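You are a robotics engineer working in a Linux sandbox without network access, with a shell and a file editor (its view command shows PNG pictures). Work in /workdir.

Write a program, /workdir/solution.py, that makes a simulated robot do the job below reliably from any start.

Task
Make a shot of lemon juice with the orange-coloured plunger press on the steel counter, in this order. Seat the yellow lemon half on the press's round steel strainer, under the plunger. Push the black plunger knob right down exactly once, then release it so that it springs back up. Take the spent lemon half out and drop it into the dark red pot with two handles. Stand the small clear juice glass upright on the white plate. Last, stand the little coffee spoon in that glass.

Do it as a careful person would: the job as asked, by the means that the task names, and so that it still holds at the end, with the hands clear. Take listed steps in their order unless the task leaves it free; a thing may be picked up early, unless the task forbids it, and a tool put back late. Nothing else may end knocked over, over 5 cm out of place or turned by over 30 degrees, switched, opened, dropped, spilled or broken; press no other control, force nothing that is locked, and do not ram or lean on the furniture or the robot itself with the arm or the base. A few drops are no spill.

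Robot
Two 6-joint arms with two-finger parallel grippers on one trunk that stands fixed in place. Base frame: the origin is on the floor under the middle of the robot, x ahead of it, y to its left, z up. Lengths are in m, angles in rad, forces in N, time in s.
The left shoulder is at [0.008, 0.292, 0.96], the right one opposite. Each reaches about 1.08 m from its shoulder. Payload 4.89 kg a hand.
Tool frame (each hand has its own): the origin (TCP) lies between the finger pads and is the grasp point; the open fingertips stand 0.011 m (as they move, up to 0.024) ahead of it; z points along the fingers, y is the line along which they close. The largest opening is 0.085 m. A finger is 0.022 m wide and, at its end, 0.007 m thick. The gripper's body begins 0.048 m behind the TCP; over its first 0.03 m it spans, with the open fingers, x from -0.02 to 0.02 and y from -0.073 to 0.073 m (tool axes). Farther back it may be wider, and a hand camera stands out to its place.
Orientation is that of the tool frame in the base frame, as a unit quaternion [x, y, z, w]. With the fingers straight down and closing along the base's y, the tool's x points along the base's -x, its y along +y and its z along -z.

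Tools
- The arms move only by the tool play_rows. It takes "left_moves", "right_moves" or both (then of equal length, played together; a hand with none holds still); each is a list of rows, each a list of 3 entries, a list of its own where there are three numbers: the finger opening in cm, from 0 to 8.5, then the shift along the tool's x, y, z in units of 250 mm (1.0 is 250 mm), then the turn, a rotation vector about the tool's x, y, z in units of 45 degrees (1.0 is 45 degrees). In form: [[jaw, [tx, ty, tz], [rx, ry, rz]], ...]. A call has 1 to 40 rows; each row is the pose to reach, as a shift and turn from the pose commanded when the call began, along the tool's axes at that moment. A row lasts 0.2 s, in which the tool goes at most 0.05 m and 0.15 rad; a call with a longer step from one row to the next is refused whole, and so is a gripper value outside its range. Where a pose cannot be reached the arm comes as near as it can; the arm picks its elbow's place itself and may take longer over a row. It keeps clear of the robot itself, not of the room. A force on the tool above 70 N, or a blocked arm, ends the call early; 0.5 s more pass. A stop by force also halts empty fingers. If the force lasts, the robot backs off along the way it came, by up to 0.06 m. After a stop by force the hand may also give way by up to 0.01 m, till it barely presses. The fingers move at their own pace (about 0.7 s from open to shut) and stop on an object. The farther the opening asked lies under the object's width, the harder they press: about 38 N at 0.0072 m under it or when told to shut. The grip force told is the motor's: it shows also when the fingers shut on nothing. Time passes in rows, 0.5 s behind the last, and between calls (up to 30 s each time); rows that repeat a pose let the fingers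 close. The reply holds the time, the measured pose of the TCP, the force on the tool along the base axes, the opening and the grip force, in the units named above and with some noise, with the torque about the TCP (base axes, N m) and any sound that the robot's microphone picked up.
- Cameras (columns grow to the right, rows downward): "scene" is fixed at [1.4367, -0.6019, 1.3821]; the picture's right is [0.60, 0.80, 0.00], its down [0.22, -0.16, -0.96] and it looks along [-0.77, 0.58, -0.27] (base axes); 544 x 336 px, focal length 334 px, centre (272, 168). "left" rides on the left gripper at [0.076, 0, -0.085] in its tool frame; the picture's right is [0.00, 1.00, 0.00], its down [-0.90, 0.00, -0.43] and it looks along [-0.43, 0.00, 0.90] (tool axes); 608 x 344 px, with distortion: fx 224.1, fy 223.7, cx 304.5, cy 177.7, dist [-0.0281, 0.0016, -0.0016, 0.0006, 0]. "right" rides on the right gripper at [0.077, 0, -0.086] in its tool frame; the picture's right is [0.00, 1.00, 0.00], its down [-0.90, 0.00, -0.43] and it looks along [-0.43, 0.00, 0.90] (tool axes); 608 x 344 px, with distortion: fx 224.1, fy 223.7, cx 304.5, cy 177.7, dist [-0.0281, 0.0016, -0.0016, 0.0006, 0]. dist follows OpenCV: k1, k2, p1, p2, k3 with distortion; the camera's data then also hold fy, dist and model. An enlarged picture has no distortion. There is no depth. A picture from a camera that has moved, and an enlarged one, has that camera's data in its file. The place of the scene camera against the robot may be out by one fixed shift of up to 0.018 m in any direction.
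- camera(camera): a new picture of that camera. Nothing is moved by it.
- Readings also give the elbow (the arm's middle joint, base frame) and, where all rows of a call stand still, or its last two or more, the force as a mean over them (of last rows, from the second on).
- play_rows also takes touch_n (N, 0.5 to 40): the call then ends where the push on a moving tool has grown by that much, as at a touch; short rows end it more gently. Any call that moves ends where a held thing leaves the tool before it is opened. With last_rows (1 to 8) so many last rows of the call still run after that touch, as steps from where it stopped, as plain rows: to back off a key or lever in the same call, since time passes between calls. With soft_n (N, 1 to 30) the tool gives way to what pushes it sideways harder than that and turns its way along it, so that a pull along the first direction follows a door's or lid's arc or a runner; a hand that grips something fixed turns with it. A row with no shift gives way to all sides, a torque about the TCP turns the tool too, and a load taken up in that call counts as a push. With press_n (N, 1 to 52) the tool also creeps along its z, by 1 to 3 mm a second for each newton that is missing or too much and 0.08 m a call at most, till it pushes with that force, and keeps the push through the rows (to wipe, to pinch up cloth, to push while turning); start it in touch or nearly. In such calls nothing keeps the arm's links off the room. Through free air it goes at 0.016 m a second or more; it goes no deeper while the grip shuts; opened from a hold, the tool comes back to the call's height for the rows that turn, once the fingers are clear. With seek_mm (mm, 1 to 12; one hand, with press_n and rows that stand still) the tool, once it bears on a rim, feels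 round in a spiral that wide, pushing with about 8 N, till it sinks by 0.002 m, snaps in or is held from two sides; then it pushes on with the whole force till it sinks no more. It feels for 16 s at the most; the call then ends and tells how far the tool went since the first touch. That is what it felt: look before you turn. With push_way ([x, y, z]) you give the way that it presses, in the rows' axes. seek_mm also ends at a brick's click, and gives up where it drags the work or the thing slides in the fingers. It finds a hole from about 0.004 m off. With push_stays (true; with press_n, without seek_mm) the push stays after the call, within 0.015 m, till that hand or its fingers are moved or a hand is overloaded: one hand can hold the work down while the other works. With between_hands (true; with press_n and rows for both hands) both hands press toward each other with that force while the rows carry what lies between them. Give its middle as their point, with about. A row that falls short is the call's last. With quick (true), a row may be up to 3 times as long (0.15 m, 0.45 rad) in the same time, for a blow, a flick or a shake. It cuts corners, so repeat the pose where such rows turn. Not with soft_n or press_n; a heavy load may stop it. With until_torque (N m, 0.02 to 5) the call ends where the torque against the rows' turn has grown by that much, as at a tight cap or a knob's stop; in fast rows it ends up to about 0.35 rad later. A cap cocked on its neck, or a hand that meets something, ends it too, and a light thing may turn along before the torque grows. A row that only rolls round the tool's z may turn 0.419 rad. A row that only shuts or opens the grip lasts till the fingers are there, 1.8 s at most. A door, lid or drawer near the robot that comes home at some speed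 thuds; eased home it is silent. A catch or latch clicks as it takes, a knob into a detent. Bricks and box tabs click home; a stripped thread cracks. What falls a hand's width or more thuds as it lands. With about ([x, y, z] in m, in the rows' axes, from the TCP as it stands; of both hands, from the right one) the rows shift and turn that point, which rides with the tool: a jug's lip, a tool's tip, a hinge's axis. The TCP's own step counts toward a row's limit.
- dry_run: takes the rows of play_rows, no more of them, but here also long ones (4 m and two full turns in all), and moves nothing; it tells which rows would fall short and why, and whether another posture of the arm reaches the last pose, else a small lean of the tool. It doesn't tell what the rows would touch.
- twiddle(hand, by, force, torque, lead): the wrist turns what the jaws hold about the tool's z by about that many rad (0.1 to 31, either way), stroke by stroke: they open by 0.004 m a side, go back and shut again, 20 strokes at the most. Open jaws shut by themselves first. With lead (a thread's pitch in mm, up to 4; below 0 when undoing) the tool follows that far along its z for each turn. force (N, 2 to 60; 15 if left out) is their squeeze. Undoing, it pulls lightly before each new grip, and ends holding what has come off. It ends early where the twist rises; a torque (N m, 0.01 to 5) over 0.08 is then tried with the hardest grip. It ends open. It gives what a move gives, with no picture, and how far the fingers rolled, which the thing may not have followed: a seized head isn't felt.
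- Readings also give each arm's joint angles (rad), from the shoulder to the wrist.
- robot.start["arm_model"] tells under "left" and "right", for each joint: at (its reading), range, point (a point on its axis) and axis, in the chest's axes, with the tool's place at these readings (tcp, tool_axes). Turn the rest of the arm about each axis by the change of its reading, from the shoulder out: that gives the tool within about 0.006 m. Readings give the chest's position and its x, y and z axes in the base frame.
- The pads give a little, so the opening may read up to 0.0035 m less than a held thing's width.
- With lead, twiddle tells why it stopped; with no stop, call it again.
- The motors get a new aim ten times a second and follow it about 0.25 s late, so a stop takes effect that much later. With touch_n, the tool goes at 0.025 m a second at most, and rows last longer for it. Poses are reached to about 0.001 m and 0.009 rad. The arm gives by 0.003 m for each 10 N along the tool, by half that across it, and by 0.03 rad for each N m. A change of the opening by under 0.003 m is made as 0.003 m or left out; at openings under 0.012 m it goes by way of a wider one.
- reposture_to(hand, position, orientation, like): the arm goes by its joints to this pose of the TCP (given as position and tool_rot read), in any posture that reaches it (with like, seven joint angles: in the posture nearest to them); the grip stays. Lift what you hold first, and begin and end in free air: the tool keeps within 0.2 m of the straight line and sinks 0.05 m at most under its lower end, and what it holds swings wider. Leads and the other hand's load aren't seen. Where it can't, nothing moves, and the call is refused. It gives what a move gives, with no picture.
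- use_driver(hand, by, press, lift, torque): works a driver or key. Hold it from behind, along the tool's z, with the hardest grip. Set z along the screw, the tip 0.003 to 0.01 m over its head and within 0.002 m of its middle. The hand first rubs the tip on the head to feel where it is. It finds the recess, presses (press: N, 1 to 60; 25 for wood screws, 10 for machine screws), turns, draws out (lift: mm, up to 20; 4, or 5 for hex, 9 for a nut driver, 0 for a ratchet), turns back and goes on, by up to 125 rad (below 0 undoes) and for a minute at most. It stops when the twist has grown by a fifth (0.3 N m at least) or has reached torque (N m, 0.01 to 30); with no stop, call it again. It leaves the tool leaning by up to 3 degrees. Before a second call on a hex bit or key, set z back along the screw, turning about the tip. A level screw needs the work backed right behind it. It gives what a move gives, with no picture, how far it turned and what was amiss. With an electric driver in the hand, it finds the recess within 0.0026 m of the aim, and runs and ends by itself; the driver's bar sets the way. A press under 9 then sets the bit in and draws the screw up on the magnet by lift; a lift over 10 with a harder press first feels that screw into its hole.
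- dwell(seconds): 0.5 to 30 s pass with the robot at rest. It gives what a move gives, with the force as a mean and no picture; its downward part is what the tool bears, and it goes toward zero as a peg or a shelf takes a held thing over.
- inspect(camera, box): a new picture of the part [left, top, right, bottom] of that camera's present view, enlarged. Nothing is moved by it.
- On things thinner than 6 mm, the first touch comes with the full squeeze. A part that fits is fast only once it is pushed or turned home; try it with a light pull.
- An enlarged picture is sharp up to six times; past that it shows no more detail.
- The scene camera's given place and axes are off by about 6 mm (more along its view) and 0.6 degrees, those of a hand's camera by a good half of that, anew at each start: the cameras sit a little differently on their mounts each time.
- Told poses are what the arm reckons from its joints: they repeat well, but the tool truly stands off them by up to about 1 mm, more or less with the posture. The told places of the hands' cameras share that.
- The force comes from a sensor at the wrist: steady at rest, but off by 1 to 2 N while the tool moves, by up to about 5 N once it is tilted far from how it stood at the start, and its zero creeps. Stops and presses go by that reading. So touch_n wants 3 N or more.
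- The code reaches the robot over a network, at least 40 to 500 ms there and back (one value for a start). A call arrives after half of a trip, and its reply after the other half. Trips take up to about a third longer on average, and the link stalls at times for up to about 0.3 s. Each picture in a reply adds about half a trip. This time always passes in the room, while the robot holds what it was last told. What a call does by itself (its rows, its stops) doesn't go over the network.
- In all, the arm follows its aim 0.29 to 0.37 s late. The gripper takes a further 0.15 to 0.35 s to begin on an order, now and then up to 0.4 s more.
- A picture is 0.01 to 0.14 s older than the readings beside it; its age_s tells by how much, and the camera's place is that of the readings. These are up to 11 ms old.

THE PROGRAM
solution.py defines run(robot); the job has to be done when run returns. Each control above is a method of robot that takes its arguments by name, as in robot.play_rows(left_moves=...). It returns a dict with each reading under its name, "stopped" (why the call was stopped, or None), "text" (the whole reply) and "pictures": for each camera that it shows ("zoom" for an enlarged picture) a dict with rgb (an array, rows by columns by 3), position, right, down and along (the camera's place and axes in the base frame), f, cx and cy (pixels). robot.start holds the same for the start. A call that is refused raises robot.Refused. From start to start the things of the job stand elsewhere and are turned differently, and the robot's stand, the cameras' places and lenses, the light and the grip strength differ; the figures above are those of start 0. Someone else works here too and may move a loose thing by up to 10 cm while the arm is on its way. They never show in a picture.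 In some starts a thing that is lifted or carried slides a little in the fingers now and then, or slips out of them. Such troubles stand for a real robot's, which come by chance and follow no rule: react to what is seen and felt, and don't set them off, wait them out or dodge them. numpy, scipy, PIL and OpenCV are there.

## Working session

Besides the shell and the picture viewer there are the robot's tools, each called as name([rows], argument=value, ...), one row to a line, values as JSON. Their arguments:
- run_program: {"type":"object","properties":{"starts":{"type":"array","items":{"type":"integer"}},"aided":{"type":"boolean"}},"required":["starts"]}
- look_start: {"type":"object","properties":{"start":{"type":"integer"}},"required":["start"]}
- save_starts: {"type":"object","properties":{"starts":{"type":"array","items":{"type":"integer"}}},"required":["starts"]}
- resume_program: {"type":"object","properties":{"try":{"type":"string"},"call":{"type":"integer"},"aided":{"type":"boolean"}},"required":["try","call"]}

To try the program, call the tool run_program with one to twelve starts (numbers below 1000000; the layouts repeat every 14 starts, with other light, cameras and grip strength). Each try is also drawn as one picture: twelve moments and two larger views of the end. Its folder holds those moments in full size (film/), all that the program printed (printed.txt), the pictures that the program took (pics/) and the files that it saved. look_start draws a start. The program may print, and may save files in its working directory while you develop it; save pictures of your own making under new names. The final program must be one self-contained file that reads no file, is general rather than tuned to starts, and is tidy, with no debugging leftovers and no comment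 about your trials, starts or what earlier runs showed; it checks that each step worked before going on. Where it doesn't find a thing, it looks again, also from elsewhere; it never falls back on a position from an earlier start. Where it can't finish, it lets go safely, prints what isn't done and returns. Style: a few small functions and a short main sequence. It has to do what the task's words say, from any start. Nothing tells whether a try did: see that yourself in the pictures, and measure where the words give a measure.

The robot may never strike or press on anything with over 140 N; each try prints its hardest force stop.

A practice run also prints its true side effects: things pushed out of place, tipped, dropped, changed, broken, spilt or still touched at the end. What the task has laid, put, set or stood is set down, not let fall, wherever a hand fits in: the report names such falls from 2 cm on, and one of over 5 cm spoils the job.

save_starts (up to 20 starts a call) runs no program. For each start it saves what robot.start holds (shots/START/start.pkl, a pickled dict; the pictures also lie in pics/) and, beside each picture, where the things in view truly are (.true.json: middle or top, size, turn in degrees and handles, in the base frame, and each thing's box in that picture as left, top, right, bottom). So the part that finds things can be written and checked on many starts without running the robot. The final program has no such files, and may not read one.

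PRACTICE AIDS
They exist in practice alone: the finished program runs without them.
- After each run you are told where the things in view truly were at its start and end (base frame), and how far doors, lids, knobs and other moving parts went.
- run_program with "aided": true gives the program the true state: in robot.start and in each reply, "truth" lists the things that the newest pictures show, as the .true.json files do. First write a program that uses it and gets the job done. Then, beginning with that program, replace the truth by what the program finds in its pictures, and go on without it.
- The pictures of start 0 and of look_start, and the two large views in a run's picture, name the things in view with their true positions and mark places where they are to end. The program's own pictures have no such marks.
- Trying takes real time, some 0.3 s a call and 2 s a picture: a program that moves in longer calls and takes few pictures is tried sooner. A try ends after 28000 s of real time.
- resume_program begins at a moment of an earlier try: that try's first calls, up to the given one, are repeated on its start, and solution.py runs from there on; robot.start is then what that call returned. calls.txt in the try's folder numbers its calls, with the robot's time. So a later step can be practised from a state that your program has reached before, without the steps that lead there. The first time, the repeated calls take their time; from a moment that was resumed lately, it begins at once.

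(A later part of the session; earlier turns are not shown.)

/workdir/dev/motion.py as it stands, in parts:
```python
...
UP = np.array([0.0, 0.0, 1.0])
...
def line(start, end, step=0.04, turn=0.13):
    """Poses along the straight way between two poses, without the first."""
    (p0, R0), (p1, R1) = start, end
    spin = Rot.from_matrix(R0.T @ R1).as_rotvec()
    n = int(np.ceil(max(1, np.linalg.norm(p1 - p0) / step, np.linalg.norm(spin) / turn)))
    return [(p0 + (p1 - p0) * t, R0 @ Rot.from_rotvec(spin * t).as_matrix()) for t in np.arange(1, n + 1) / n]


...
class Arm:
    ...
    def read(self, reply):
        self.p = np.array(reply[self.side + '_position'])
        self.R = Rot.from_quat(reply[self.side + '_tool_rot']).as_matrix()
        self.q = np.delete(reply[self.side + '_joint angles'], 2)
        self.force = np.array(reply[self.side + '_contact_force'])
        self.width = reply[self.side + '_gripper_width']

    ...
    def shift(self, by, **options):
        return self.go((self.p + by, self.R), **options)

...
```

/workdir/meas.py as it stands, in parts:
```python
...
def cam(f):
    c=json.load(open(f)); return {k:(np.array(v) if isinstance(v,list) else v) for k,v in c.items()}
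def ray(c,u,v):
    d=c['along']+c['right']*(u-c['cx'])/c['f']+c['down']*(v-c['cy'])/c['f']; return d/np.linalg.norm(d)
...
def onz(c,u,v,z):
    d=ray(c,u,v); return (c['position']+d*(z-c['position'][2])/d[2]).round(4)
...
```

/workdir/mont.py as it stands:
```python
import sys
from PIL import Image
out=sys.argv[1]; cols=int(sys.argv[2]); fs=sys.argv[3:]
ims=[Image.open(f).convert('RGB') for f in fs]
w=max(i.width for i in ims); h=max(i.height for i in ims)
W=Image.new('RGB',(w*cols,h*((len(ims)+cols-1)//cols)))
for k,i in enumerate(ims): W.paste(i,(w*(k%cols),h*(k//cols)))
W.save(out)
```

```bash
cd /workdir && cut -c1-230 runs/004_start0/printed.txt | grep -v '^PIC' | head -60; ls runs/004_start0/pics/*.png
```

```text
  t=5.0 left p=[0.5346 0.3556 1.2835] err=[-0.  -0.4  0.9] F=[-2.1  0.3 -0.5] w=0.0853   
  t=10.3 right p=[ 0.5243 -0.305   1.3005] err=[-0.6 -0.6 -0.4] F=[0.6 0.1 0.6] w=0.0853   
  t=12.1 right p=[ 0.5347 -0.3558  1.2834] err=[0.1 0.2 0.8] F=[1.1 0.1 0.9] w=0.0853   
plan right 0.0053 az -30 pitch 20 [0.87  0.046 0.957]
via park
  t=18.1 right p=[ 0.535  -0.3559  1.2824] err=[ 0.4  0.1 -0.2] F=[ 0.8 -0.2  0.3] w=0.0853   
  t=23.2 right p=[ 0.7733 -0.2448  1.239 ] err=[ 0.4 -0.3  0.2] F=[ 1.1 -0.4  1.1] w=0.0853   
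  t=29.2 right p=[ 0.8622 -0.04    1.0902] err=[  4.2 -48.4  32.7] F=[ 2.1 -2.2  9.7] w=0.0759  stopped in row 22 (right hand): the force on the tool passed its limit at 86 N (the readings are from after the stop); the commanded p
  t=31.8 right p=[ 0.8645 -0.0346  1.0733] err=[  -5.2 -116.2  118.3] F=[ 2.3 -2.  12.1] w=0.0689  stopped in row 3 (right hand): the force on the tool passed its limit at 120 N (the readings are from after the stop); the commande
  t=32.8 right p=[ 0.8643 -0.0402  1.0814] err=[-48.3 -96.2 126.4] F=[ -0.5 -13.7  11. ] w=0.0785 {'touch_n': 5} stopped in row 1 (right hand): the force on the tool changed by as much as was asked; the commanded pose now lies on 
  t=35.0 right p=[ 0.8638 -0.0339  1.0811] err=[-0.5  6.3 -0.3] F=[ 2.4  2.6 11.2] w=0.0411   
  t=36.3 right p=[ 0.8643 -0.0332  1.0833] err=[-25.7 -47.5  68.8] F=[ 2.9 -2.2 11. ] w=0.0403 {'touch_n': 8} stopped in row 4 (right hand): the force on the tool changed by as much as was asked; the commanded pose now lies on the
  t=37.7 right p=[ 0.8639 -0.0334  1.082 ] err=[-0.4 -0.2  0.7] F=[ 3.5 -1.3 11.7] w=0.0408 {'touch_n': 4}  
  t=40.3 right p=[ 0.8648 -0.0404  1.0869] err=[ 0.9 -7.   4.9] F=[ -1.3 -18.1  10. ] w=0.078   
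  t=42.3 right p=[0.7688 0.0199 1.0761] err=[ -0.5   5.7 -10.8] F=[ 1.5 -0.3  0.9] w=0.0796   
plan right 0.0121 az 20 pitch 37 [ 0.737 -0.209  0.912]
  t=47.8 right p=[ 0.7899 -0.114   1.0066] err=[ 0.2  0.8 -0.6] F=[1.5 0.1 0.2] w=0.0759   
  t=52.9 right p=[ 0.7272 -0.2061  0.9899] err=[-0.6  0.5  1. ] F=[2.5 0.6 0.4] w=0.0759   
  t=55.1 right p=[ 0.6993 -0.2224  0.9918] err=[ 0.2 -0.1 -0.3] F=[2.4 0.6 0.3] w=0.0759   
  t=56.6 right p=[ 0.7365 -0.2092  0.9474] err=[-0.2 -0.5  0.3] F=[1.1 0.9 1. ] w=0.0759   
  t=59.8 right p=[ 0.7371 -0.2087  0.9119] err=[ 0.4 -0.  -0.2] F=[1.9 0.5 0.4] w=0.0757 {'touch_n': 4}  
  t=62.2 right p=[ 0.7371 -0.2087  0.9119] err=[0. 0. 0.] F=[1.4 0.6 0.5] w=0.0541   
  t=63.8 right p=[ 0.7369 -0.2082  0.9613] err=[-0.2  0.5 -0.6] F=[ 1.8  1.2 -0.4] w=0.0541   
plan right 0.0093 az 40 pitch 31 [0.872 0.034 1.058]
  t=66.8 right p=[ 0.7835 -0.0398  1.0754] err=[-1.6 -0.2  1.4] F=[1.3 1.4 0.2] w=0.0541   
  t=68.1 right p=[0.8384 0.0056 1.0745] err=[-0.3  0.3  0.5] F=[ 1.4  1.3 -0.5] w=0.0541   
  t=70.5 right p=[0.8694 0.0305 1.0736] err=[ 0.1 -0.6 -0.4] F=[2.1 1.3 0.2] w=0.0541 {'touch_n': 5}  
  t=73.9 right p=[0.8726 0.0341 1.0563] err=[0.2 0.5 0.3] F=[1.7 1.5 0.5] w=0.0541 {'touch_n': 3}  
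  t=76.1 right p=[0.8726 0.0341 1.0563] err=[0. 0. 0.] F=[1.6 1.3 0.7] w=0.0749   
  t=78.7 right p=[ 0.7847 -0.0397  1.0733] err=[-0.4 -0.1 -0.7] F=[2.  1.4 1. ] w=0.0749   
plan left 0.0207 az -40 pitch 15 [0.864 0.053 1.337]
  t=84.2 right p=[ 0.6428 -0.2918  1.2526] err=[-0.2  0.4  0.1] F=[1.8 0.2 0. ] w=0.0749   
  t=86.6 right p=[ 0.5344 -0.3555  1.2828] err=[-0.2  0.5  0.2] F=[ 1.7 -0.1  0.7] w=0.0749   
  t=91.6 left p=[0.7876 0.1172 1.3375] err=[-0.2 -0.1  0.7] F=[-3.8  3.2  1.3] w=0.0   
  t=93.0 left p=[0.8638 0.0521 1.3367] err=[-0.6 -1.  -0.1] F=[-4.   3.2  1.2] w=0.0   
  t=96.2 left p=[0.8645 0.0531 1.3064] err=[0.7 1.  4.7] F=[-2.8  3.   2.8] w=0.0 {'touch_n': 3} stopped in row 12 (left hand): the force on the tool changed by as much as was asked; the commanded pose now lies on the row's line, 
  t=97.6 left p=[0.8647 0.053  1.2993] err=[ 0.2 -0.1  1.4] F=[-2.7  2.8  5.1] w=0.0   
  t=99.0 left p=[0.8645 0.053  1.2909] err=[-0.2  0.   0.1] F=[-2.   3.4  6.3] w=0.0   
  t=100.4 left p=[0.8644 0.0532 1.2835] err=[-0.1  0.2  1.1] F=[-1.6  2.7  7.1] w=0.0   
  t=101.8 left p=[0.8644 0.0533 1.2757] err=[0.  0.1 0.7] F=[-1.1  2.6  7.9] w=0.0   
  t=103.3 left p=[0.8641 0.0531 1.268 ] err=[-0.3 -0.2  0.8] F=[-0.7  2.1  9.6] w=0.0   
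  t=104.8 left p=[0.8641 0.0532 1.2602] err=[0.  0.1 0.7] F=[-0.3  2.5 11. ] w=0.0   
  t=106.2 left p=[0.8639 0.0533 1.252 ] err=[-0.2  0.1  0.3] F=[ 0.2  2.3 11.9] w=0.0   
  t=107.6 left p=[0.864  0.0532 1.246 ] err=[ 0.1 -0.1  2.5] F=[ 1.5  2.1 16.2] w=0.0   
  t=109.2 left p=[0.8639 0.0534 1.2445] err=[-0.1  0.2  7. ] F=[ 6.9 -0.1 30.6] w=0.0   
  t=110.5 left p=[0.8635 0.0534 1.2411] err=[-0.4  0.   5.1] F=[10.2 -0.6 38.9] w=0.0   
  t=111.9 left p=[0.8633 0.0534 1.2399] err=[-0.2  0.   0.8] F=[11.4 -1.  41.3] w=0.0   
  t=113.1 left p=[0.8636 0.0535 1.2392] err=[0.3 0.1 1.3] F=[12.  -0.9 43.4] w=0.0   
  t=114.3 left p=[0.8632 0.0535 1.2384] err=[-0.4  0.   1.2] F=[12.5 -1.2 45.5] w=0.0   
  t=115.4 left p=[0.8631 0.0533 1.2373] err=[-0.1 -0.2  0.9] F=[13.6 -1.5 48.5] w=0.0   
  t=116.6 left p=[0.8632 0.0536 1.2362] err=[0.1 0.3 0.9] F=[17.6 -3.4 51. ] w=0.0   
  t=121.4 left p=[0.8703 0.0501 1.3115] err=[  5.9  -3.  -25.3] F=[-4.2  3.5  2.6] w=0.0   
  t=122.8 left p=[0.7883 0.1175 1.3349] err=[ 0.5  0.2 -1.9] F=[-3.8  3.3  1.5] w=0.0   
runs/004_start0/pics/000_left.png
runs/004_start0/pics/000_right.png
runs/004_start0/pics/000_scene.png
runs/004_start0/pics/002_left.png
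runs/004_start0/pics/007_right.png
runs/004_start0/pics/014_right.png
runs/004_start0/pics/015_zoom.png
runs/004_start0/pics/018_right.png
runs/004_start0/pics/026_zoom.png
runs/004_start0/pics/032_right.png
runs/004_start0/pics/033_zoom.png
runs/004_start0/pics/037_right.png
runs/004_start0/pics/040_right.png
runs/004_start0/pics/043_right.png
runs/004_start0/pics/048_zoom.png
runs/004_start0/pics/051_right.png
runs/004_start0/pics/066_zoom.png
runs/004_start0/pics/070_zoom.png
runs/004_start0/pics/074_zoom.png
runs/004_start0/pics/082_zoom.png
runs/004_start0/pics/086_zoom.png
```

View /workdir/runs/004_start0/film.png

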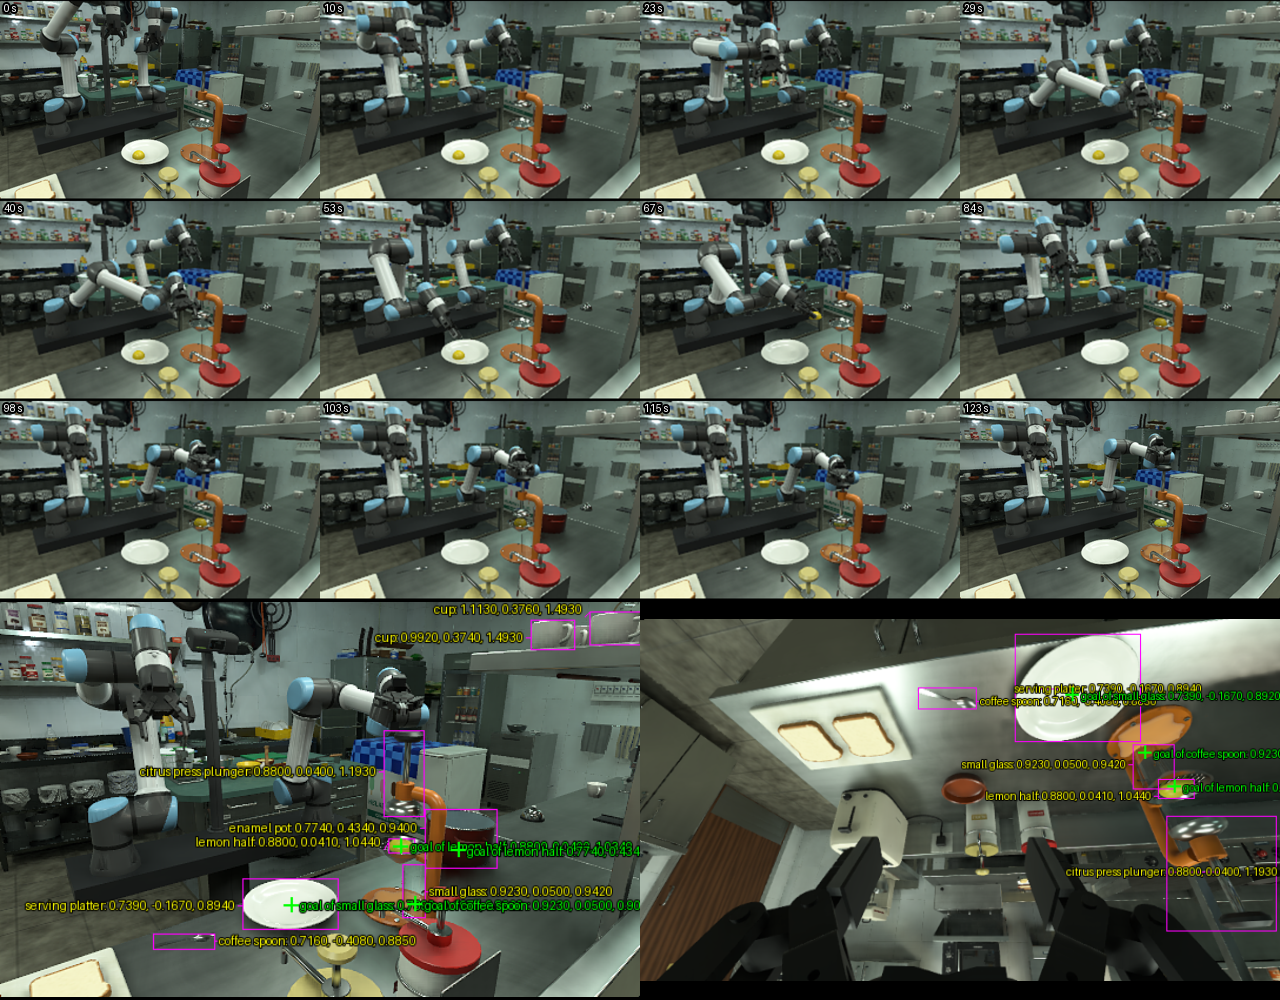

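```bash
cd /workdir && P=runs/004_start0/pics; python3 mont.py /tmp/m.png 3 $P/{002_left,007_right,032_right,033_zoom,037_right,040_right,043_right,048_zoom,051_right,070_zoom,082_zoom,086_zoom}.png; cat $P/033_zoom.json; grep PIC runs/004_start0/printed.txt | tail -2
```

```text
{"position": [0.6784, -0.2291, 1.1057], "right": [0.3405, -0.9402, 0.0004], "down": [-0.8357, -0.3028, -0.4584], "along": [0.4311, 0.1557, -0.8888], "f": 546.8, "cx": 309.0, "cy": 82.5, "age_s": 0.067}PIC pressed [('lemon half', [0.88, 0.041, 1.043], [0.058, 0.058, 0.027], 0, None), ('citrus press plunger', [0.88, 0.04, 1.12], None, None, 0.0736), ('small glass', [0.923, 0.05, 0.942], [0.066, 0.066, 0.1], 0, None), ('coffee spoon', [0.716, -0.408, 0.885], [0.119, 0.025, 0.01], 0, None)]
PIC released [('lemon half', [0.88, 0.041, 1.044], [0.058, 0.058, 0.027], 0, None), ('citrus press plunger', [0.88, 0.04, 1.193], None, None, -0.0), ('small glass', [0.923, 0.05, 0.942], [0.066, 0.066, 0.1], 0, None), ('coffee spoon', [0.716, -0.408, 0.885], [0.119, 0.025, 0.01], 0, None)]
```

View /tmp/m.png

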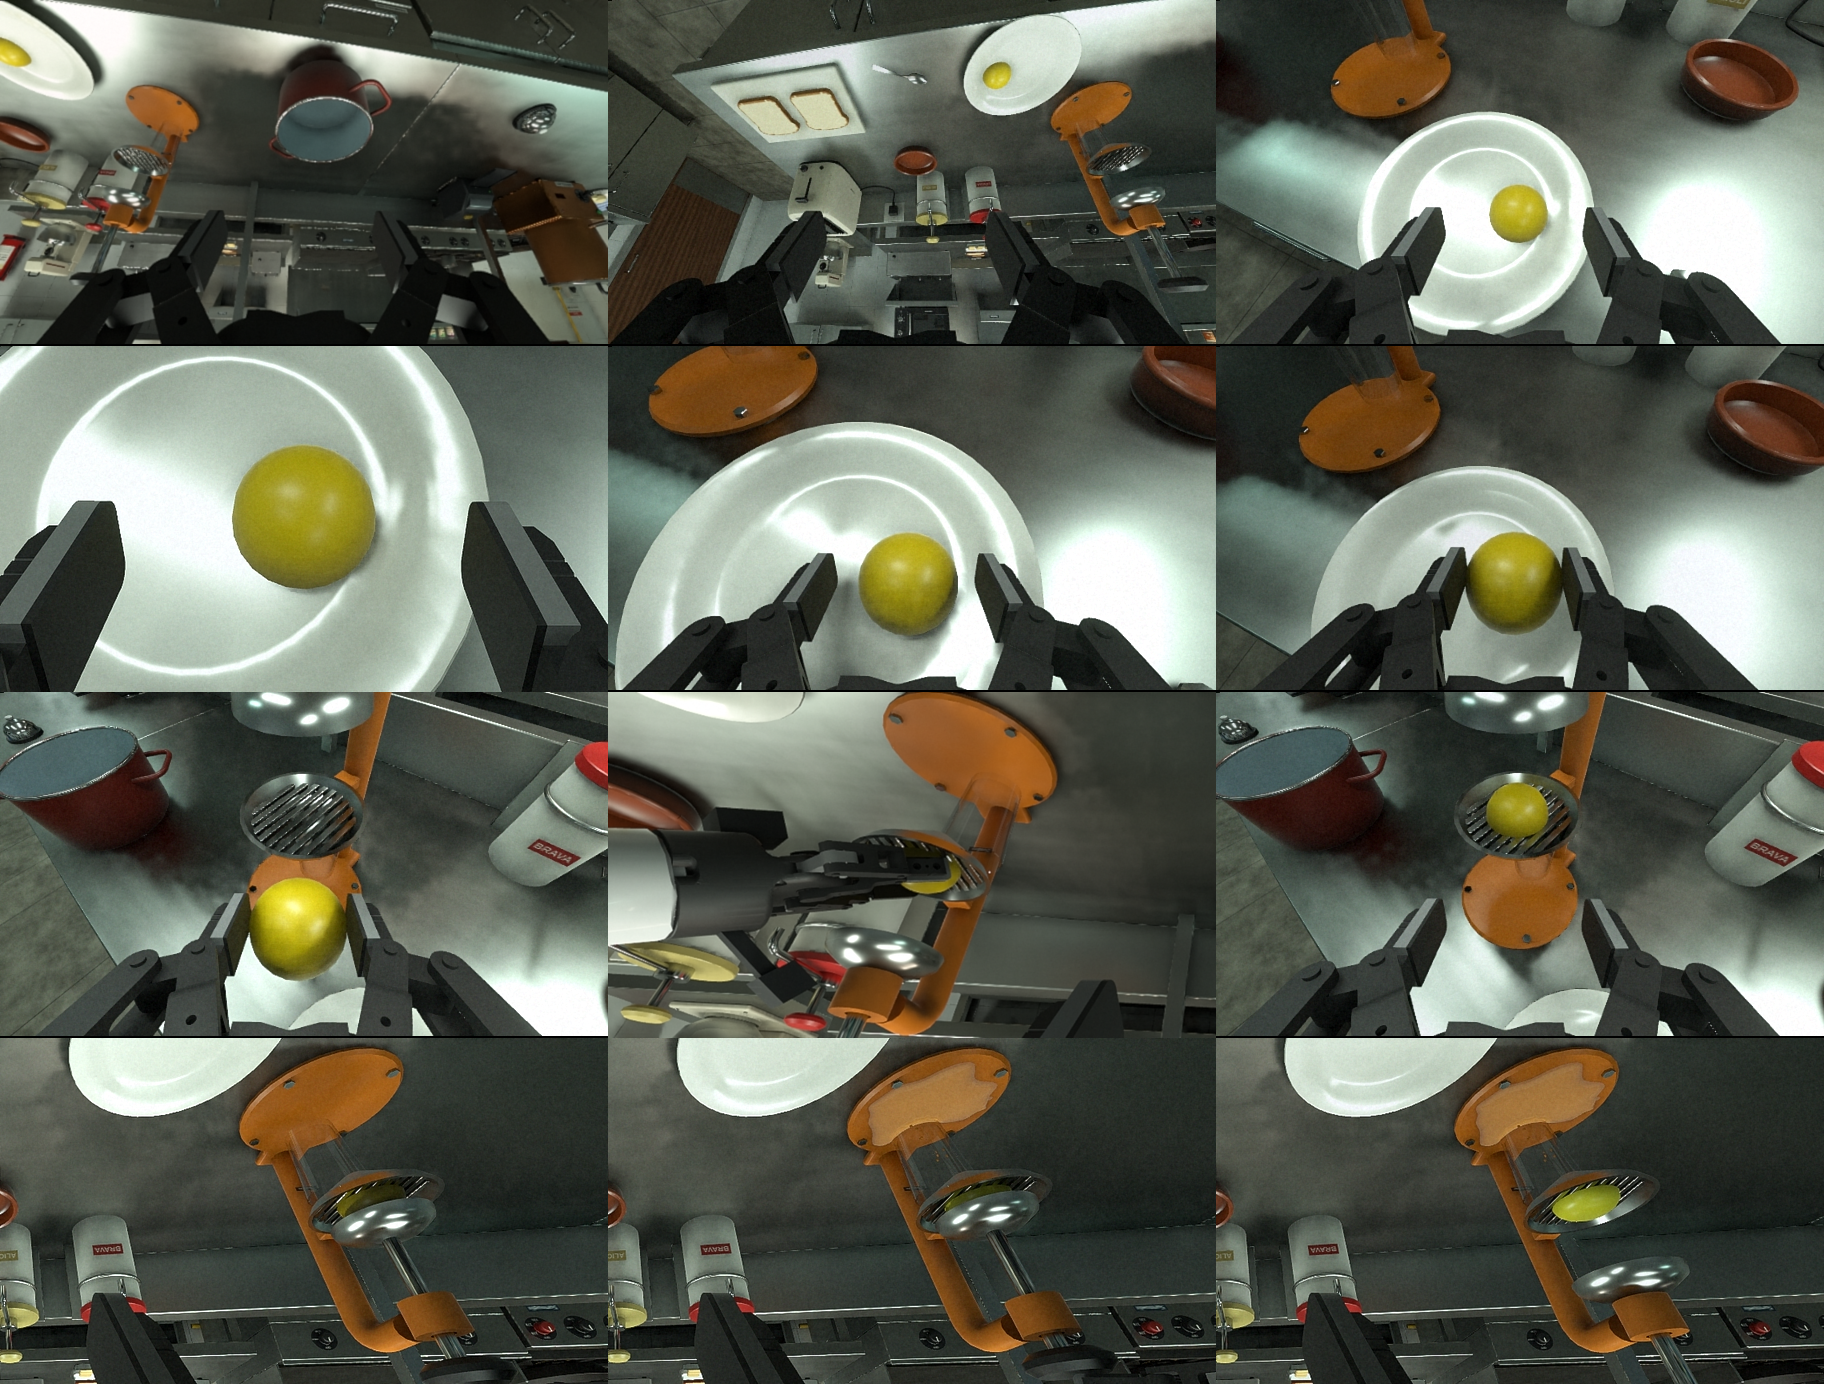

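```bash
cd /workdir && tail -12 runs/004_start0/calls.txt && cat > dev/e2.py <<'E'

def run(robot):
    arm = Arm(robot, 'left'); arm.jaw = 0.0
    def state(label):
        r = robot.inspect(camera='scene', box=[310, 165, 380, 225])
        print(label, [(t['name'], t.get('centre'), t.get('size'), t.get('foot_top_z'), t.get('now')) for t in r.get('truth', []) if t['name'] in ('lemon half', 'citrus press plunger')])
    state('start')
    for k in range(2):
        r = robot.dwell(seconds=5); arm.read(r); print(arm.p, arm.force)
    state('dwelt')
    for k in range(14):
        if np.linalg.norm(arm.force) > 66: break
        arm.shift(-0.001 * UP)
    state('hard')
    r = robot.dwell(seconds=5); arm.read(r); print(arm.p, arm.force)
    state('hard dwelt')
    arm.shift(0.1 * UP, step=0.02)
    state('released')
E
cat dev/motion.py dev/aided.py dev/e2.py > solution.py
```

```text
56 110.5 s play_rows
57 110.7 s inspect
58 111.9 s play_rows
59 113.1 s play_rows
60 114.3 s play_rows
61 115.4 s play_rows
62 116.6 s play_rows
63 119.2 s dwell
64 119.4 s inspect
65 121.4 s play_rows
66 122.8 s play_rows
67 122.9 s inspect
```

resume_program(try="004_start0", call=62, aided=true)

```text
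start 0: the program ran to its end; ended at 146 s after 19 calls; force stops 2, the hardest at 120 N; side effects: spilled 18 ml or g; citrus ram is still touched; something was spilt; picture: runs/005_start0/film.png
truly, at the start (base frame, m): lemon half middle [0.744, -0.206, 0.902], turned -83.0 degrees; citrus press strainer top [0.88, 0.04, 1.034], turned 90.0 degrees; citrus press plunger middle [0.88, 0.04, 1.193], slid to -0.0 (shut 0.0, open 0.086); enamel pot middle [0.774, 0.434, 0.94], turned -40.0 degrees; small glass middle [0.923, 0.05, 0.942], turned -157.0 degrees; serving platter middle [0.739, -0.167, 0.894], turned -83.0 degrees; coffee spoon middle [0.716, -0.408, 0.885], turned 67.0 degrees
truly, at the end (base frame, m): lemon half middle [0.88, 0.041, 1.042], turned -62.0 degrees; citrus press strainer top [0.88, 0.04, 1.034], turned 90.0 degrees; citrus press plunger middle [0.88, 0.04, 1.184], slid to 0.0095 (shut 0.0, open 0.086); enamel pot middle [0.774, 0.434, 0.94], turned -40.0 degrees; small glass middle [0.923, 0.05, 0.942], turned -157.0 degrees; serving platter middle [0.739, -0.167, 0.894], turned -83.0 degrees; coffee spoon middle [0.716, -0.408, 0.885], turned 67.0 degrees; cup middle [0.992, 0.374, 1.493], turned -30.0 degrees; brava sauce pump head middle [1.16, -0.2, 1.113], slid to -0.0 (shut 0.0, open 0.03); cup middle [1.113, 0.376, 1.493], turned -21.0 degrees
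truly, parts that move: citrus press plunger slides from 0 (shut) to 86 (open) mm: -0 at the start, -0 to 77.5 on the way, 9.5 at the end; brava sauce pump head slides from 0 (shut) to 30 (open) mm: -0 at the start, -0 to -0 on the way, -0 at the end; alioli pump head slides from 0 (shut) to 30 (open) mm: -0 at the start, -0 to -0 on the way, -0 at the end; napkin drawer slides from 0 (shut) to 400 (open) mm: 0 at the start, 0 to 0 on the way, 0 at the end; dish cupboard left door turns from 0 (shut) to 105 (open) degrees: 0 at the start, 0 to 0 on the way, 0 at the end
start [('lemon half', [0.88, 0.041, 1.043], [0.058, 0.058, 0.027], [1.029, 1.056], None), ('citrus press plunger', [0.88, 0.04, 1.12], None, None, 0.0736)]
[0.8631 0.0536 1.2362] [17.  -3.6 51. ]
[0.863  0.0536 1.2362] [17.5 -3.4 51.1]
dwelt [('lemon half', [0.88, 0.041, 1.043], [0.058, 0.058, 0.027], [1.029, 1.056], None), ('citrus press plunger', [0.88, 0.04, 1.12], None, None, 0.0736)]
  t=129.2 left p=[0.863  0.0536 1.2358] err=[0.  0.  0.6] F=[17.9 -3.7 52.6] w=0.0   
  t=130.2 left p=[0.8632 0.0536 1.2355] err=[0.2 0.  0.7] F=[17.8 -3.5 52.8] w=0.0   
  t=131.2 left p=[0.8632 0.0537 1.235 ] err=[0.  0.1 0.5] F=[18.2 -3.3 54.2] w=0.0   
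  t=132.2 left p=[0.8628 0.0536 1.2346] err=[-0.4 -0.1  0.6] F=[19.1 -3.9 56. ] w=0.0   
  t=133.2 left p=[0.8628 0.0536 1.2343] err=[0.  0.  0.7] F=[19.1 -3.9 56.4] w=0.0   
  t=134.1 left p=[0.8629 0.0535 1.2337] err=[ 0.1 -0.1  0.4] F=[19.9 -4.  58. ] w=0.0   
  t=135.1 left p=[0.8628 0.0535 1.2334] err=[-0.1  0.   0.7] F=[19.8 -4.  58.4] w=0.0   
  t=136.1 left p=[0.8629 0.0537 1.2327] err=[0.1 0.2 0.3] F=[21.  -4.3 60.6] w=0.0   
  t=137.1 left p=[0.8629 0.0535 1.2321] err=[ 0.  -0.2  0.4] F=[21.1 -4.1 62.1] w=0.0   
  t=138.1 left p=[0.8629 0.0535 1.2318] err=[0.  0.  0.7] F=[21.6 -4.8 62.4] w=0.0   
hard [('lemon half', [0.88, 0.041, 1.041], [0.058, 0.058, 0.027], [1.027, 1.054], None), ('citrus press plunger', [0.88, 0.04, 1.116], None, None, 0.0775)]
[0.8628 0.0535 1.2317] [21.5 -4.6 62.6]
hard dwelt [('lemon half', [0.88, 0.041, 1.041], [0.058, 0.058, 0.027], [1.027, 1.054], None), ('citrus press plunger', [0.88, 0.04, 1.116], None, None, 0.0775)]
  t=146.0 left p=[0.8694 0.0512 1.3016] err=[  6.6  -2.3 -30.1] F=[-4.8  3.3  3.7] w=0.0   
released [('lemon half', [0.88, 0.041, 1.042], [0.058, 0.058, 0.027], [1.028, 1.055], None), ('citrus press plunger', [0.88, 0.04, 1.184], None, None, 0.0096)]
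```

```bash
cd /workdir && cat > dev/e2.py <<'E'

def run(robot):
    arm = Arm(robot, 'left'); arm.jaw = 0.0
    def state(label):
        r = robot.inspect(camera='scene', box=[310, 165, 380, 225])
        print(label, [(t['name'], t.get('centre'), t.get('now')) for t in r.get('truth', []) if t['name'] in ('lemon half', 'citrus press plunger')])
    r = robot.dwell(seconds=4); arm.read(r); print(arm.p, arm.force)
    state('dwelt')
    arm.shift(0.11 * UP, step=0.02)
    r = robot.dwell(seconds=3)
    state('released')
E
cat dev/motion.py dev/aided.py dev/e2.py > solution.py
```

```text
(no output)
```

resume_program(try="004_start0", call=55, aided=true)

```text
start 0: the program ran to its end; ended at 120 s after 5 calls; force stops 2, the hardest at 120 N; side effects: none; picture: runs/006_start0/film.png
truly, at the start (base frame, m): lemon half middle [0.744, -0.206, 0.902], turned -83.0 degrees; citrus press strainer top [0.88, 0.04, 1.034], turned 90.0 degrees; citrus press plunger middle [0.88, 0.04, 1.193], slid to -0.0 (shut 0.0, open 0.086); enamel pot middle [0.774, 0.434, 0.94], turned -40.0 degrees; small glass middle [0.923, 0.05, 0.942], turned -157.0 degrees; serving platter middle [0.739, -0.167, 0.894], turned -83.0 degrees; coffee spoon middle [0.716, -0.408, 0.885], turned 67.0 degrees
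truly, at the end (base frame, m): lemon half middle [0.88, 0.041, 1.047], turned -62.0 degrees; citrus press strainer top [0.88, 0.04, 1.034], turned 90.0 degrees; citrus press plunger middle [0.88, 0.04, 1.193], slid to -0.0 (shut 0.0, open 0.086); enamel pot middle [0.774, 0.434, 0.94], turned -40.0 degrees; small glass middle [0.923, 0.05, 0.942], turned -157.0 degrees; serving platter middle [0.739, -0.167, 0.894], turned -83.0 degrees; coffee spoon middle [0.716, -0.408, 0.885], turned 67.0 degrees; cup middle [0.992, 0.374, 1.493], turned -30.0 degrees; cup middle [1.113, 0.376, 1.493], turned -21.0 degrees; brava sauce pump head middle [1.16, -0.2, 1.113], slid to -0.0 (shut 0.0, open 0.03)
truly, parts that move: citrus press plunger slides from 0 (shut) to 86 (open) mm: -0 at the start, -0 to 68.9 on the way, -0 at the end; brava sauce pump head slides from 0 (shut) to 30 (open) mm: -0 at the start, -0 to -0 on the way, -0 at the end; alioli pump head slides from 0 (shut) to 30 (open) mm: -0 at the start, -0 to -0 on the way, -0 at the end; napkin drawer slides from 0 (shut) to 400 (open) mm: 0 at the start, 0 to 0 on the way, 0 at the end; dish cupboard left door turns from 0 (shut) to 105 (open) degrees: 0 at the start, 0 to 0 on the way, 0 at the end
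[0.8636 0.0535 1.2444] [ 7.   0.2 30.5]
dwelt [('lemon half', [0.88, 0.041, 1.047], None), ('citrus press plunger', [0.88, 0.04, 1.127], 0.0661)]
  t=116.0 left p=[0.8675 0.0511 1.339 ] err=[  3.9  -2.4 -15.4] F=[-3.8  3.   0.9] w=0.0   
released [('lemon half', [0.88, 0.041, 1.047], None), ('citrus press plunger', [0.88, 0.04, 1.193], -0.0)]
```

resume_program(try="004_start0", call=56, aided=true)

```text
start 0: the program ran to its end; ended at 121 s after 5 calls; force stops 0; side effects: spilled 18 ml or g; something was spilt; picture: runs/007_start0/film.png
truly, at the start (base frame, m): lemon half middle [0.744, -0.206, 0.902], turned -83.0 degrees; citrus press strainer top [0.88, 0.04, 1.034], turned 90.0 degrees; citrus press plunger middle [0.88, 0.04, 1.193], slid to -0.0 (shut 0.0, open 0.086); enamel pot middle [0.774, 0.434, 0.94], turned -40.0 degrees; small glass middle [0.923, 0.05, 0.942], turned -157.0 degrees; serving platter middle [0.739, -0.167, 0.894], turned -83.0 degrees; coffee spoon middle [0.716, -0.408, 0.885], turned 67.0 degrees
truly, at the end (base frame, m): lemon half middle [0.88, 0.041, 1.046], turned -62.0 degrees; citrus press strainer top [0.88, 0.04, 1.034], turned 90.0 degrees; citrus press plunger middle [0.88, 0.04, 1.193], slid to -0.0 (shut 0.0, open 0.086); enamel pot middle [0.774, 0.434, 0.94], turned -40.0 degrees; small glass middle [0.923, 0.05, 0.942], turned -157.0 degrees; serving platter middle [0.739, -0.167, 0.894], turned -83.0 degrees; coffee spoon middle [0.716, -0.408, 0.885], turned 67.0 degrees; cup middle [0.992, 0.374, 1.493], turned -30.0 degrees; cup middle [1.113, 0.376, 1.493], turned -21.0 degrees; brava sauce pump head middle [1.16, -0.2, 1.113], slid to -0.0 (shut 0.0, open 0.03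)
truly, parts that move: citrus press plunger slides from 0 (shut) to 86 (open) mm: -0 at the start, -0 to 69.4 on the way, -0 at the end; brava sauce pump head slides from 0 (shut) to 30 (open) mm: -0 at the start, -0 to -0 on the way, -0 at the end
[0.8634 0.0536 1.2409] [10.8 -0.7 39. ]
dwelt [('lemon half', [0.88, 0.041, 1.045], None), ('citrus press plunger', [0.88, 0.04, 1.124], 0.0694)]
  t=117.3 left p=[0.8688 0.0509 1.3307] err=[  5.4  -2.7 -20.2] F=[-4.   3.3  0.8] w=0.0   
released [('lemon half', [0.88, 0.041, 1.046], None), ('citrus press plunger', [0.88, 0.04, 1.193], -0.0)]
```

resume_program(try="004_start0", call=60, aided=true)

```text
start 0: the program ran to its end; ended at 125 s after 5 calls; force stops 0; side effects: spilled 18 ml or g; something was spilt; picture: runs/008_start0/film.png
truly, at the start (base frame, m): lemon half middle [0.744, -0.206, 0.902], turned -83.0 degrees; citrus press strainer top [0.88, 0.04, 1.034], turned 90.0 degrees; citrus press plunger middle [0.88, 0.04, 1.193], slid to -0.0 (shut 0.0, open 0.086); enamel pot middle [0.774, 0.434, 0.94], turned -40.0 degrees; small glass middle [0.923, 0.05, 0.942], turned -157.0 degrees; serving platter middle [0.739, -0.167, 0.894], turned -83.0 degrees; coffee spoon middle [0.716, -0.408, 0.885], turned 67.0 degrees
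truly, at the end (base frame, m): lemon half middle [0.88, 0.041, 1.045], turned -62.0 degrees; citrus press strainer top [0.88, 0.04, 1.034], turned 90.0 degrees; citrus press plunger middle [0.88, 0.04, 1.193], slid to -0.0 (shut 0.0, open 0.086); enamel pot middle [0.774, 0.434, 0.94], turned -40.0 degrees; small glass middle [0.923, 0.05, 0.942], turned -157.0 degrees; serving platter middle [0.739, -0.167, 0.894], turned -83.0 degrees; coffee spoon middle [0.716, -0.408, 0.885], turned 67.0 degrees; cup middle [0.992, 0.374, 1.493], turned -30.0 degrees; cup middle [1.113, 0.376, 1.493], turned -21.0 degrees; brava sauce pump head middle [1.16, -0.2, 1.113], slid to -0.0 (shut 0.0, open 0.03)
truly, parts that move: citrus press plunger slides from 0 (shut) to 86 (open) mm: -0 at the start, -0 to 71.7 on the way, -0 at the end; brava sauce pump head slides from 0 (shut) to 30 (open) mm: -0 at the start, -0 to -0 on the way, -0 at the end
[0.8632 0.0536 1.2383] [12.9 -1.3 45.4]
dwelt [('lemon half', [0.88, 0.041, 1.044], None), ('citrus press plunger', [0.88, 0.04, 1.122], 0.0717)]
  t=121.1 left p=[0.8694 0.0507 1.3244] err=[  6.2  -2.9 -23.9] F=[-3.9  3.   0.8] w=0.0   
released [('lemon half', [0.88, 0.041, 1.045], None), ('citrus press plunger', [0.88, 0.04, 1.193], -0.0)]
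```

```bash
cd /workdir && python3 - <<'E'
from PIL import Image, ImageDraw
from meas import *
import json
press={0:(.88,.04),3:(.83,-.01),5:(.78,-.06),6:(.93,-.11),1:(.78,.04),9:(.83,.04),11:(.78,.04),4:(.83,.19)}
W=Image.new('RGB',(1088*2,672*2))
for k,i in enumerate((0,3,6,9)):
    im=Image.open(f'shots/{i}/pics/000_scene.png').convert('RGB').resize((1088,672),Image.LANCZOS); d=ImageDraw.Draw(im)
    c=cam(f'shots/{i}/pics/000_scene.json'); P=np.array([*press[i],0])
    def pr(X):
        v=P+X-c['position']; z=v@c['along']; return (2*(c['cx']+c['f']*(v@c['right'])/z),2*(c['cy']+c['f']*(v@c['down'])/z))
    for a,b in (([.03,.25,1.42],[.03,1.0,1.42]),([.03,.25,1.42],[.4,.25,1.42]),([.03,.25,1.45],[.03,1.0,1.45]),([.03,.25,1.45],[.4,.25,1.45]),([-.245,-.6,.88],[-.245,.8,.88]),([.28,-.24,.88],[.28,-.24,1.15]),([.28,-.42,.88],[.28,-.42,1.15])):
        d.line([pr(np.array(a)),pr(np.array(b))],fill=(255,0,255))
    W.paste(im,(1088*(k%2),672*(k//2)))
W.resize((1632,1008)).save('/tmp/m.png')
E
```

```text
(no output)
```

View /tmp/m.png

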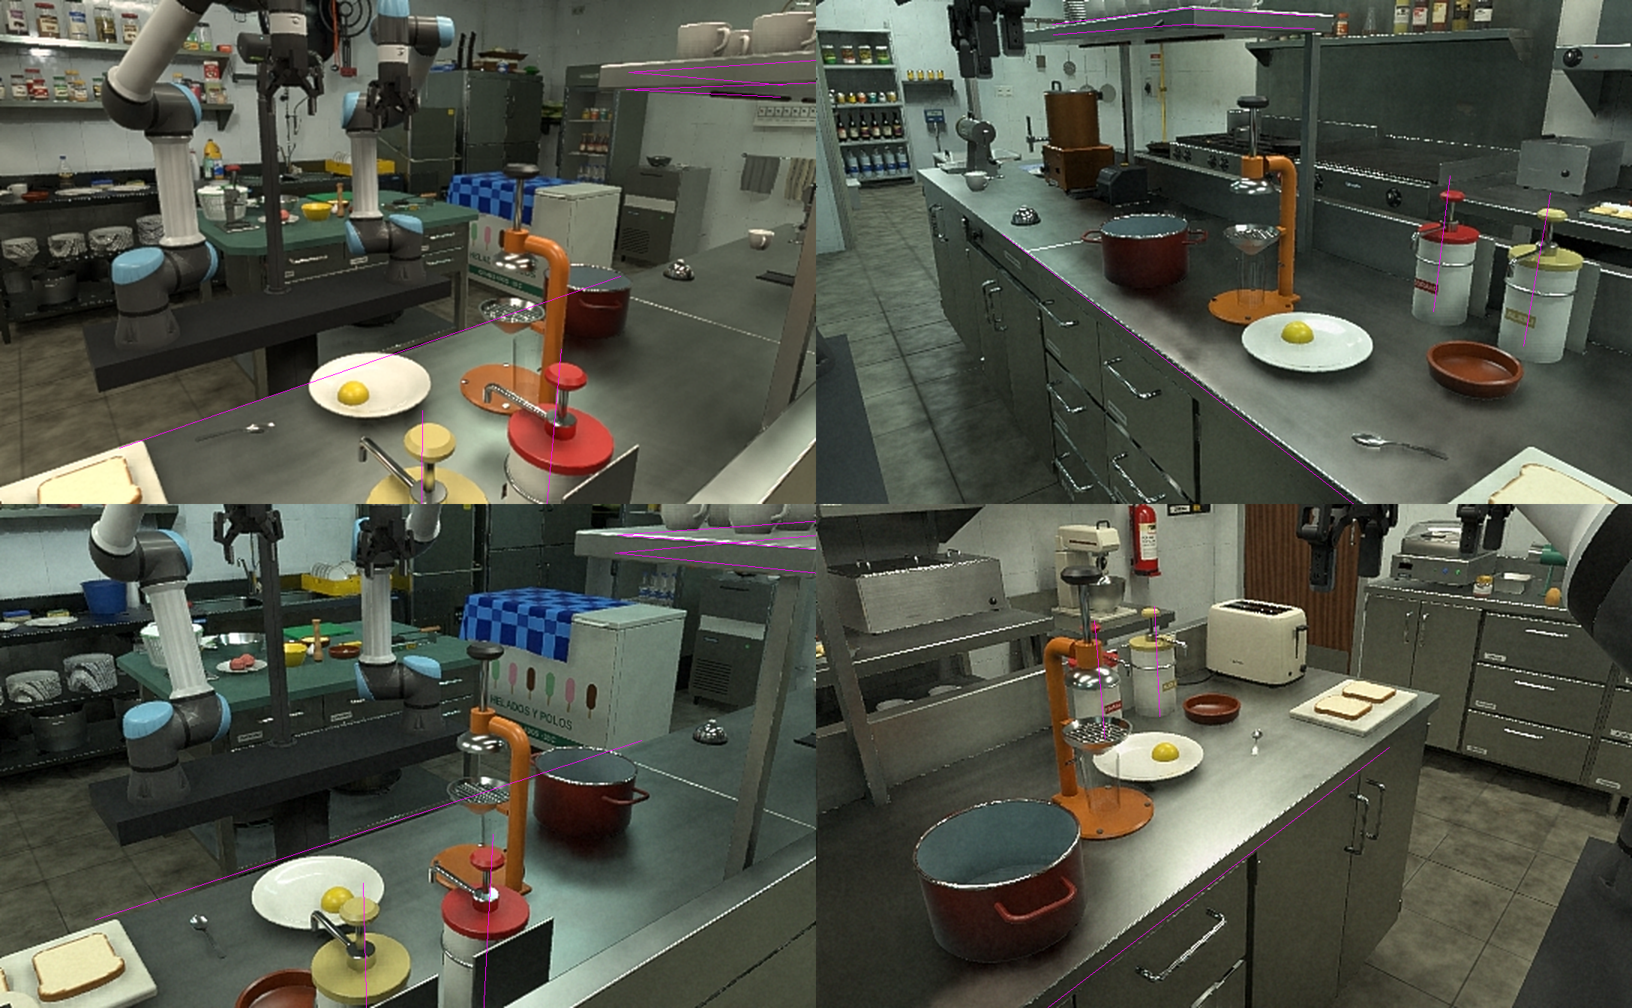

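```bash
cd /workdir && python3 - <<'E'
from meas import *
def tri(obs):
    A=np.zeros((3,3));b=np.zeros(3)
    for f,P,u,v in obs:
        c=cam(f); d=ray(c,u,v); M=np.eye(3)-np.outer(d,d); A+=M; b+=M@(c['position']-[*P,0])
    return np.linalg.solve(A,b).round(3)
s=lambda i:f'shots/{i}/pics/000_scene.json'
print('red tip',tri([('runs/002_start10/pics/001_zoom.json',(.93,-.01),421,265),(s(0),(.88,.04),490/1.5,402/1.5),(s(6),(.93,-.11),437/1.5,(882-504)/1.5),(s(3),(.83,-.01),(1416-816)/1.5,240/1.5)]))
print('yel tip',tri([('runs/002_start10/pics/001_zoom.json',(.93,-.01),452,334),(s(0),(.88,.04),363/1.5,460/1.5),(s(6),(.93,-.11),317/1.5,(932-504)/1.5)]))
for i,P,u,v in ((3,(.83,-.01),(1475-816)/1.5,360/1.5),(9,(.83,.04),(1211-816)/1.5,(703-504)/1.5),(1,(.78,.04),969-544,245),(2,(.88,-.06),1436-1088,283),(10,(.93,-.01),952-544,609-336)):
    print('dish',onz(cam(s(i)),u,v,0.915)-[*P,0])
for i,P,u,v in ((9,(.83,.04),(1290-816)/1.5,(712-504)/1.5),(0,(.88,.04),143/1.5,443/1.5)):
    print('board corner',onz(cam(s(i)),u,v,0.895)-[*P,0])
E
```

```text
red tip [ 0.184 -0.245  1.042]
yel tip [ 0.179 -0.42   1.037]
dish [ 0.1049 -0.4317  0.915 ]
dish [ 0.1807 -0.4986  0.915 ]
dish [ 0.1383 -0.4449  0.915 ]
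dish [ 0.1481 -0.3917  0.915 ]
dish [ 0.1415 -0.4537  0.915 ]
board corner [ 0.0229 -0.6113  0.895 ]
board corner [-0.2123 -0.5708  0.895 ]
```

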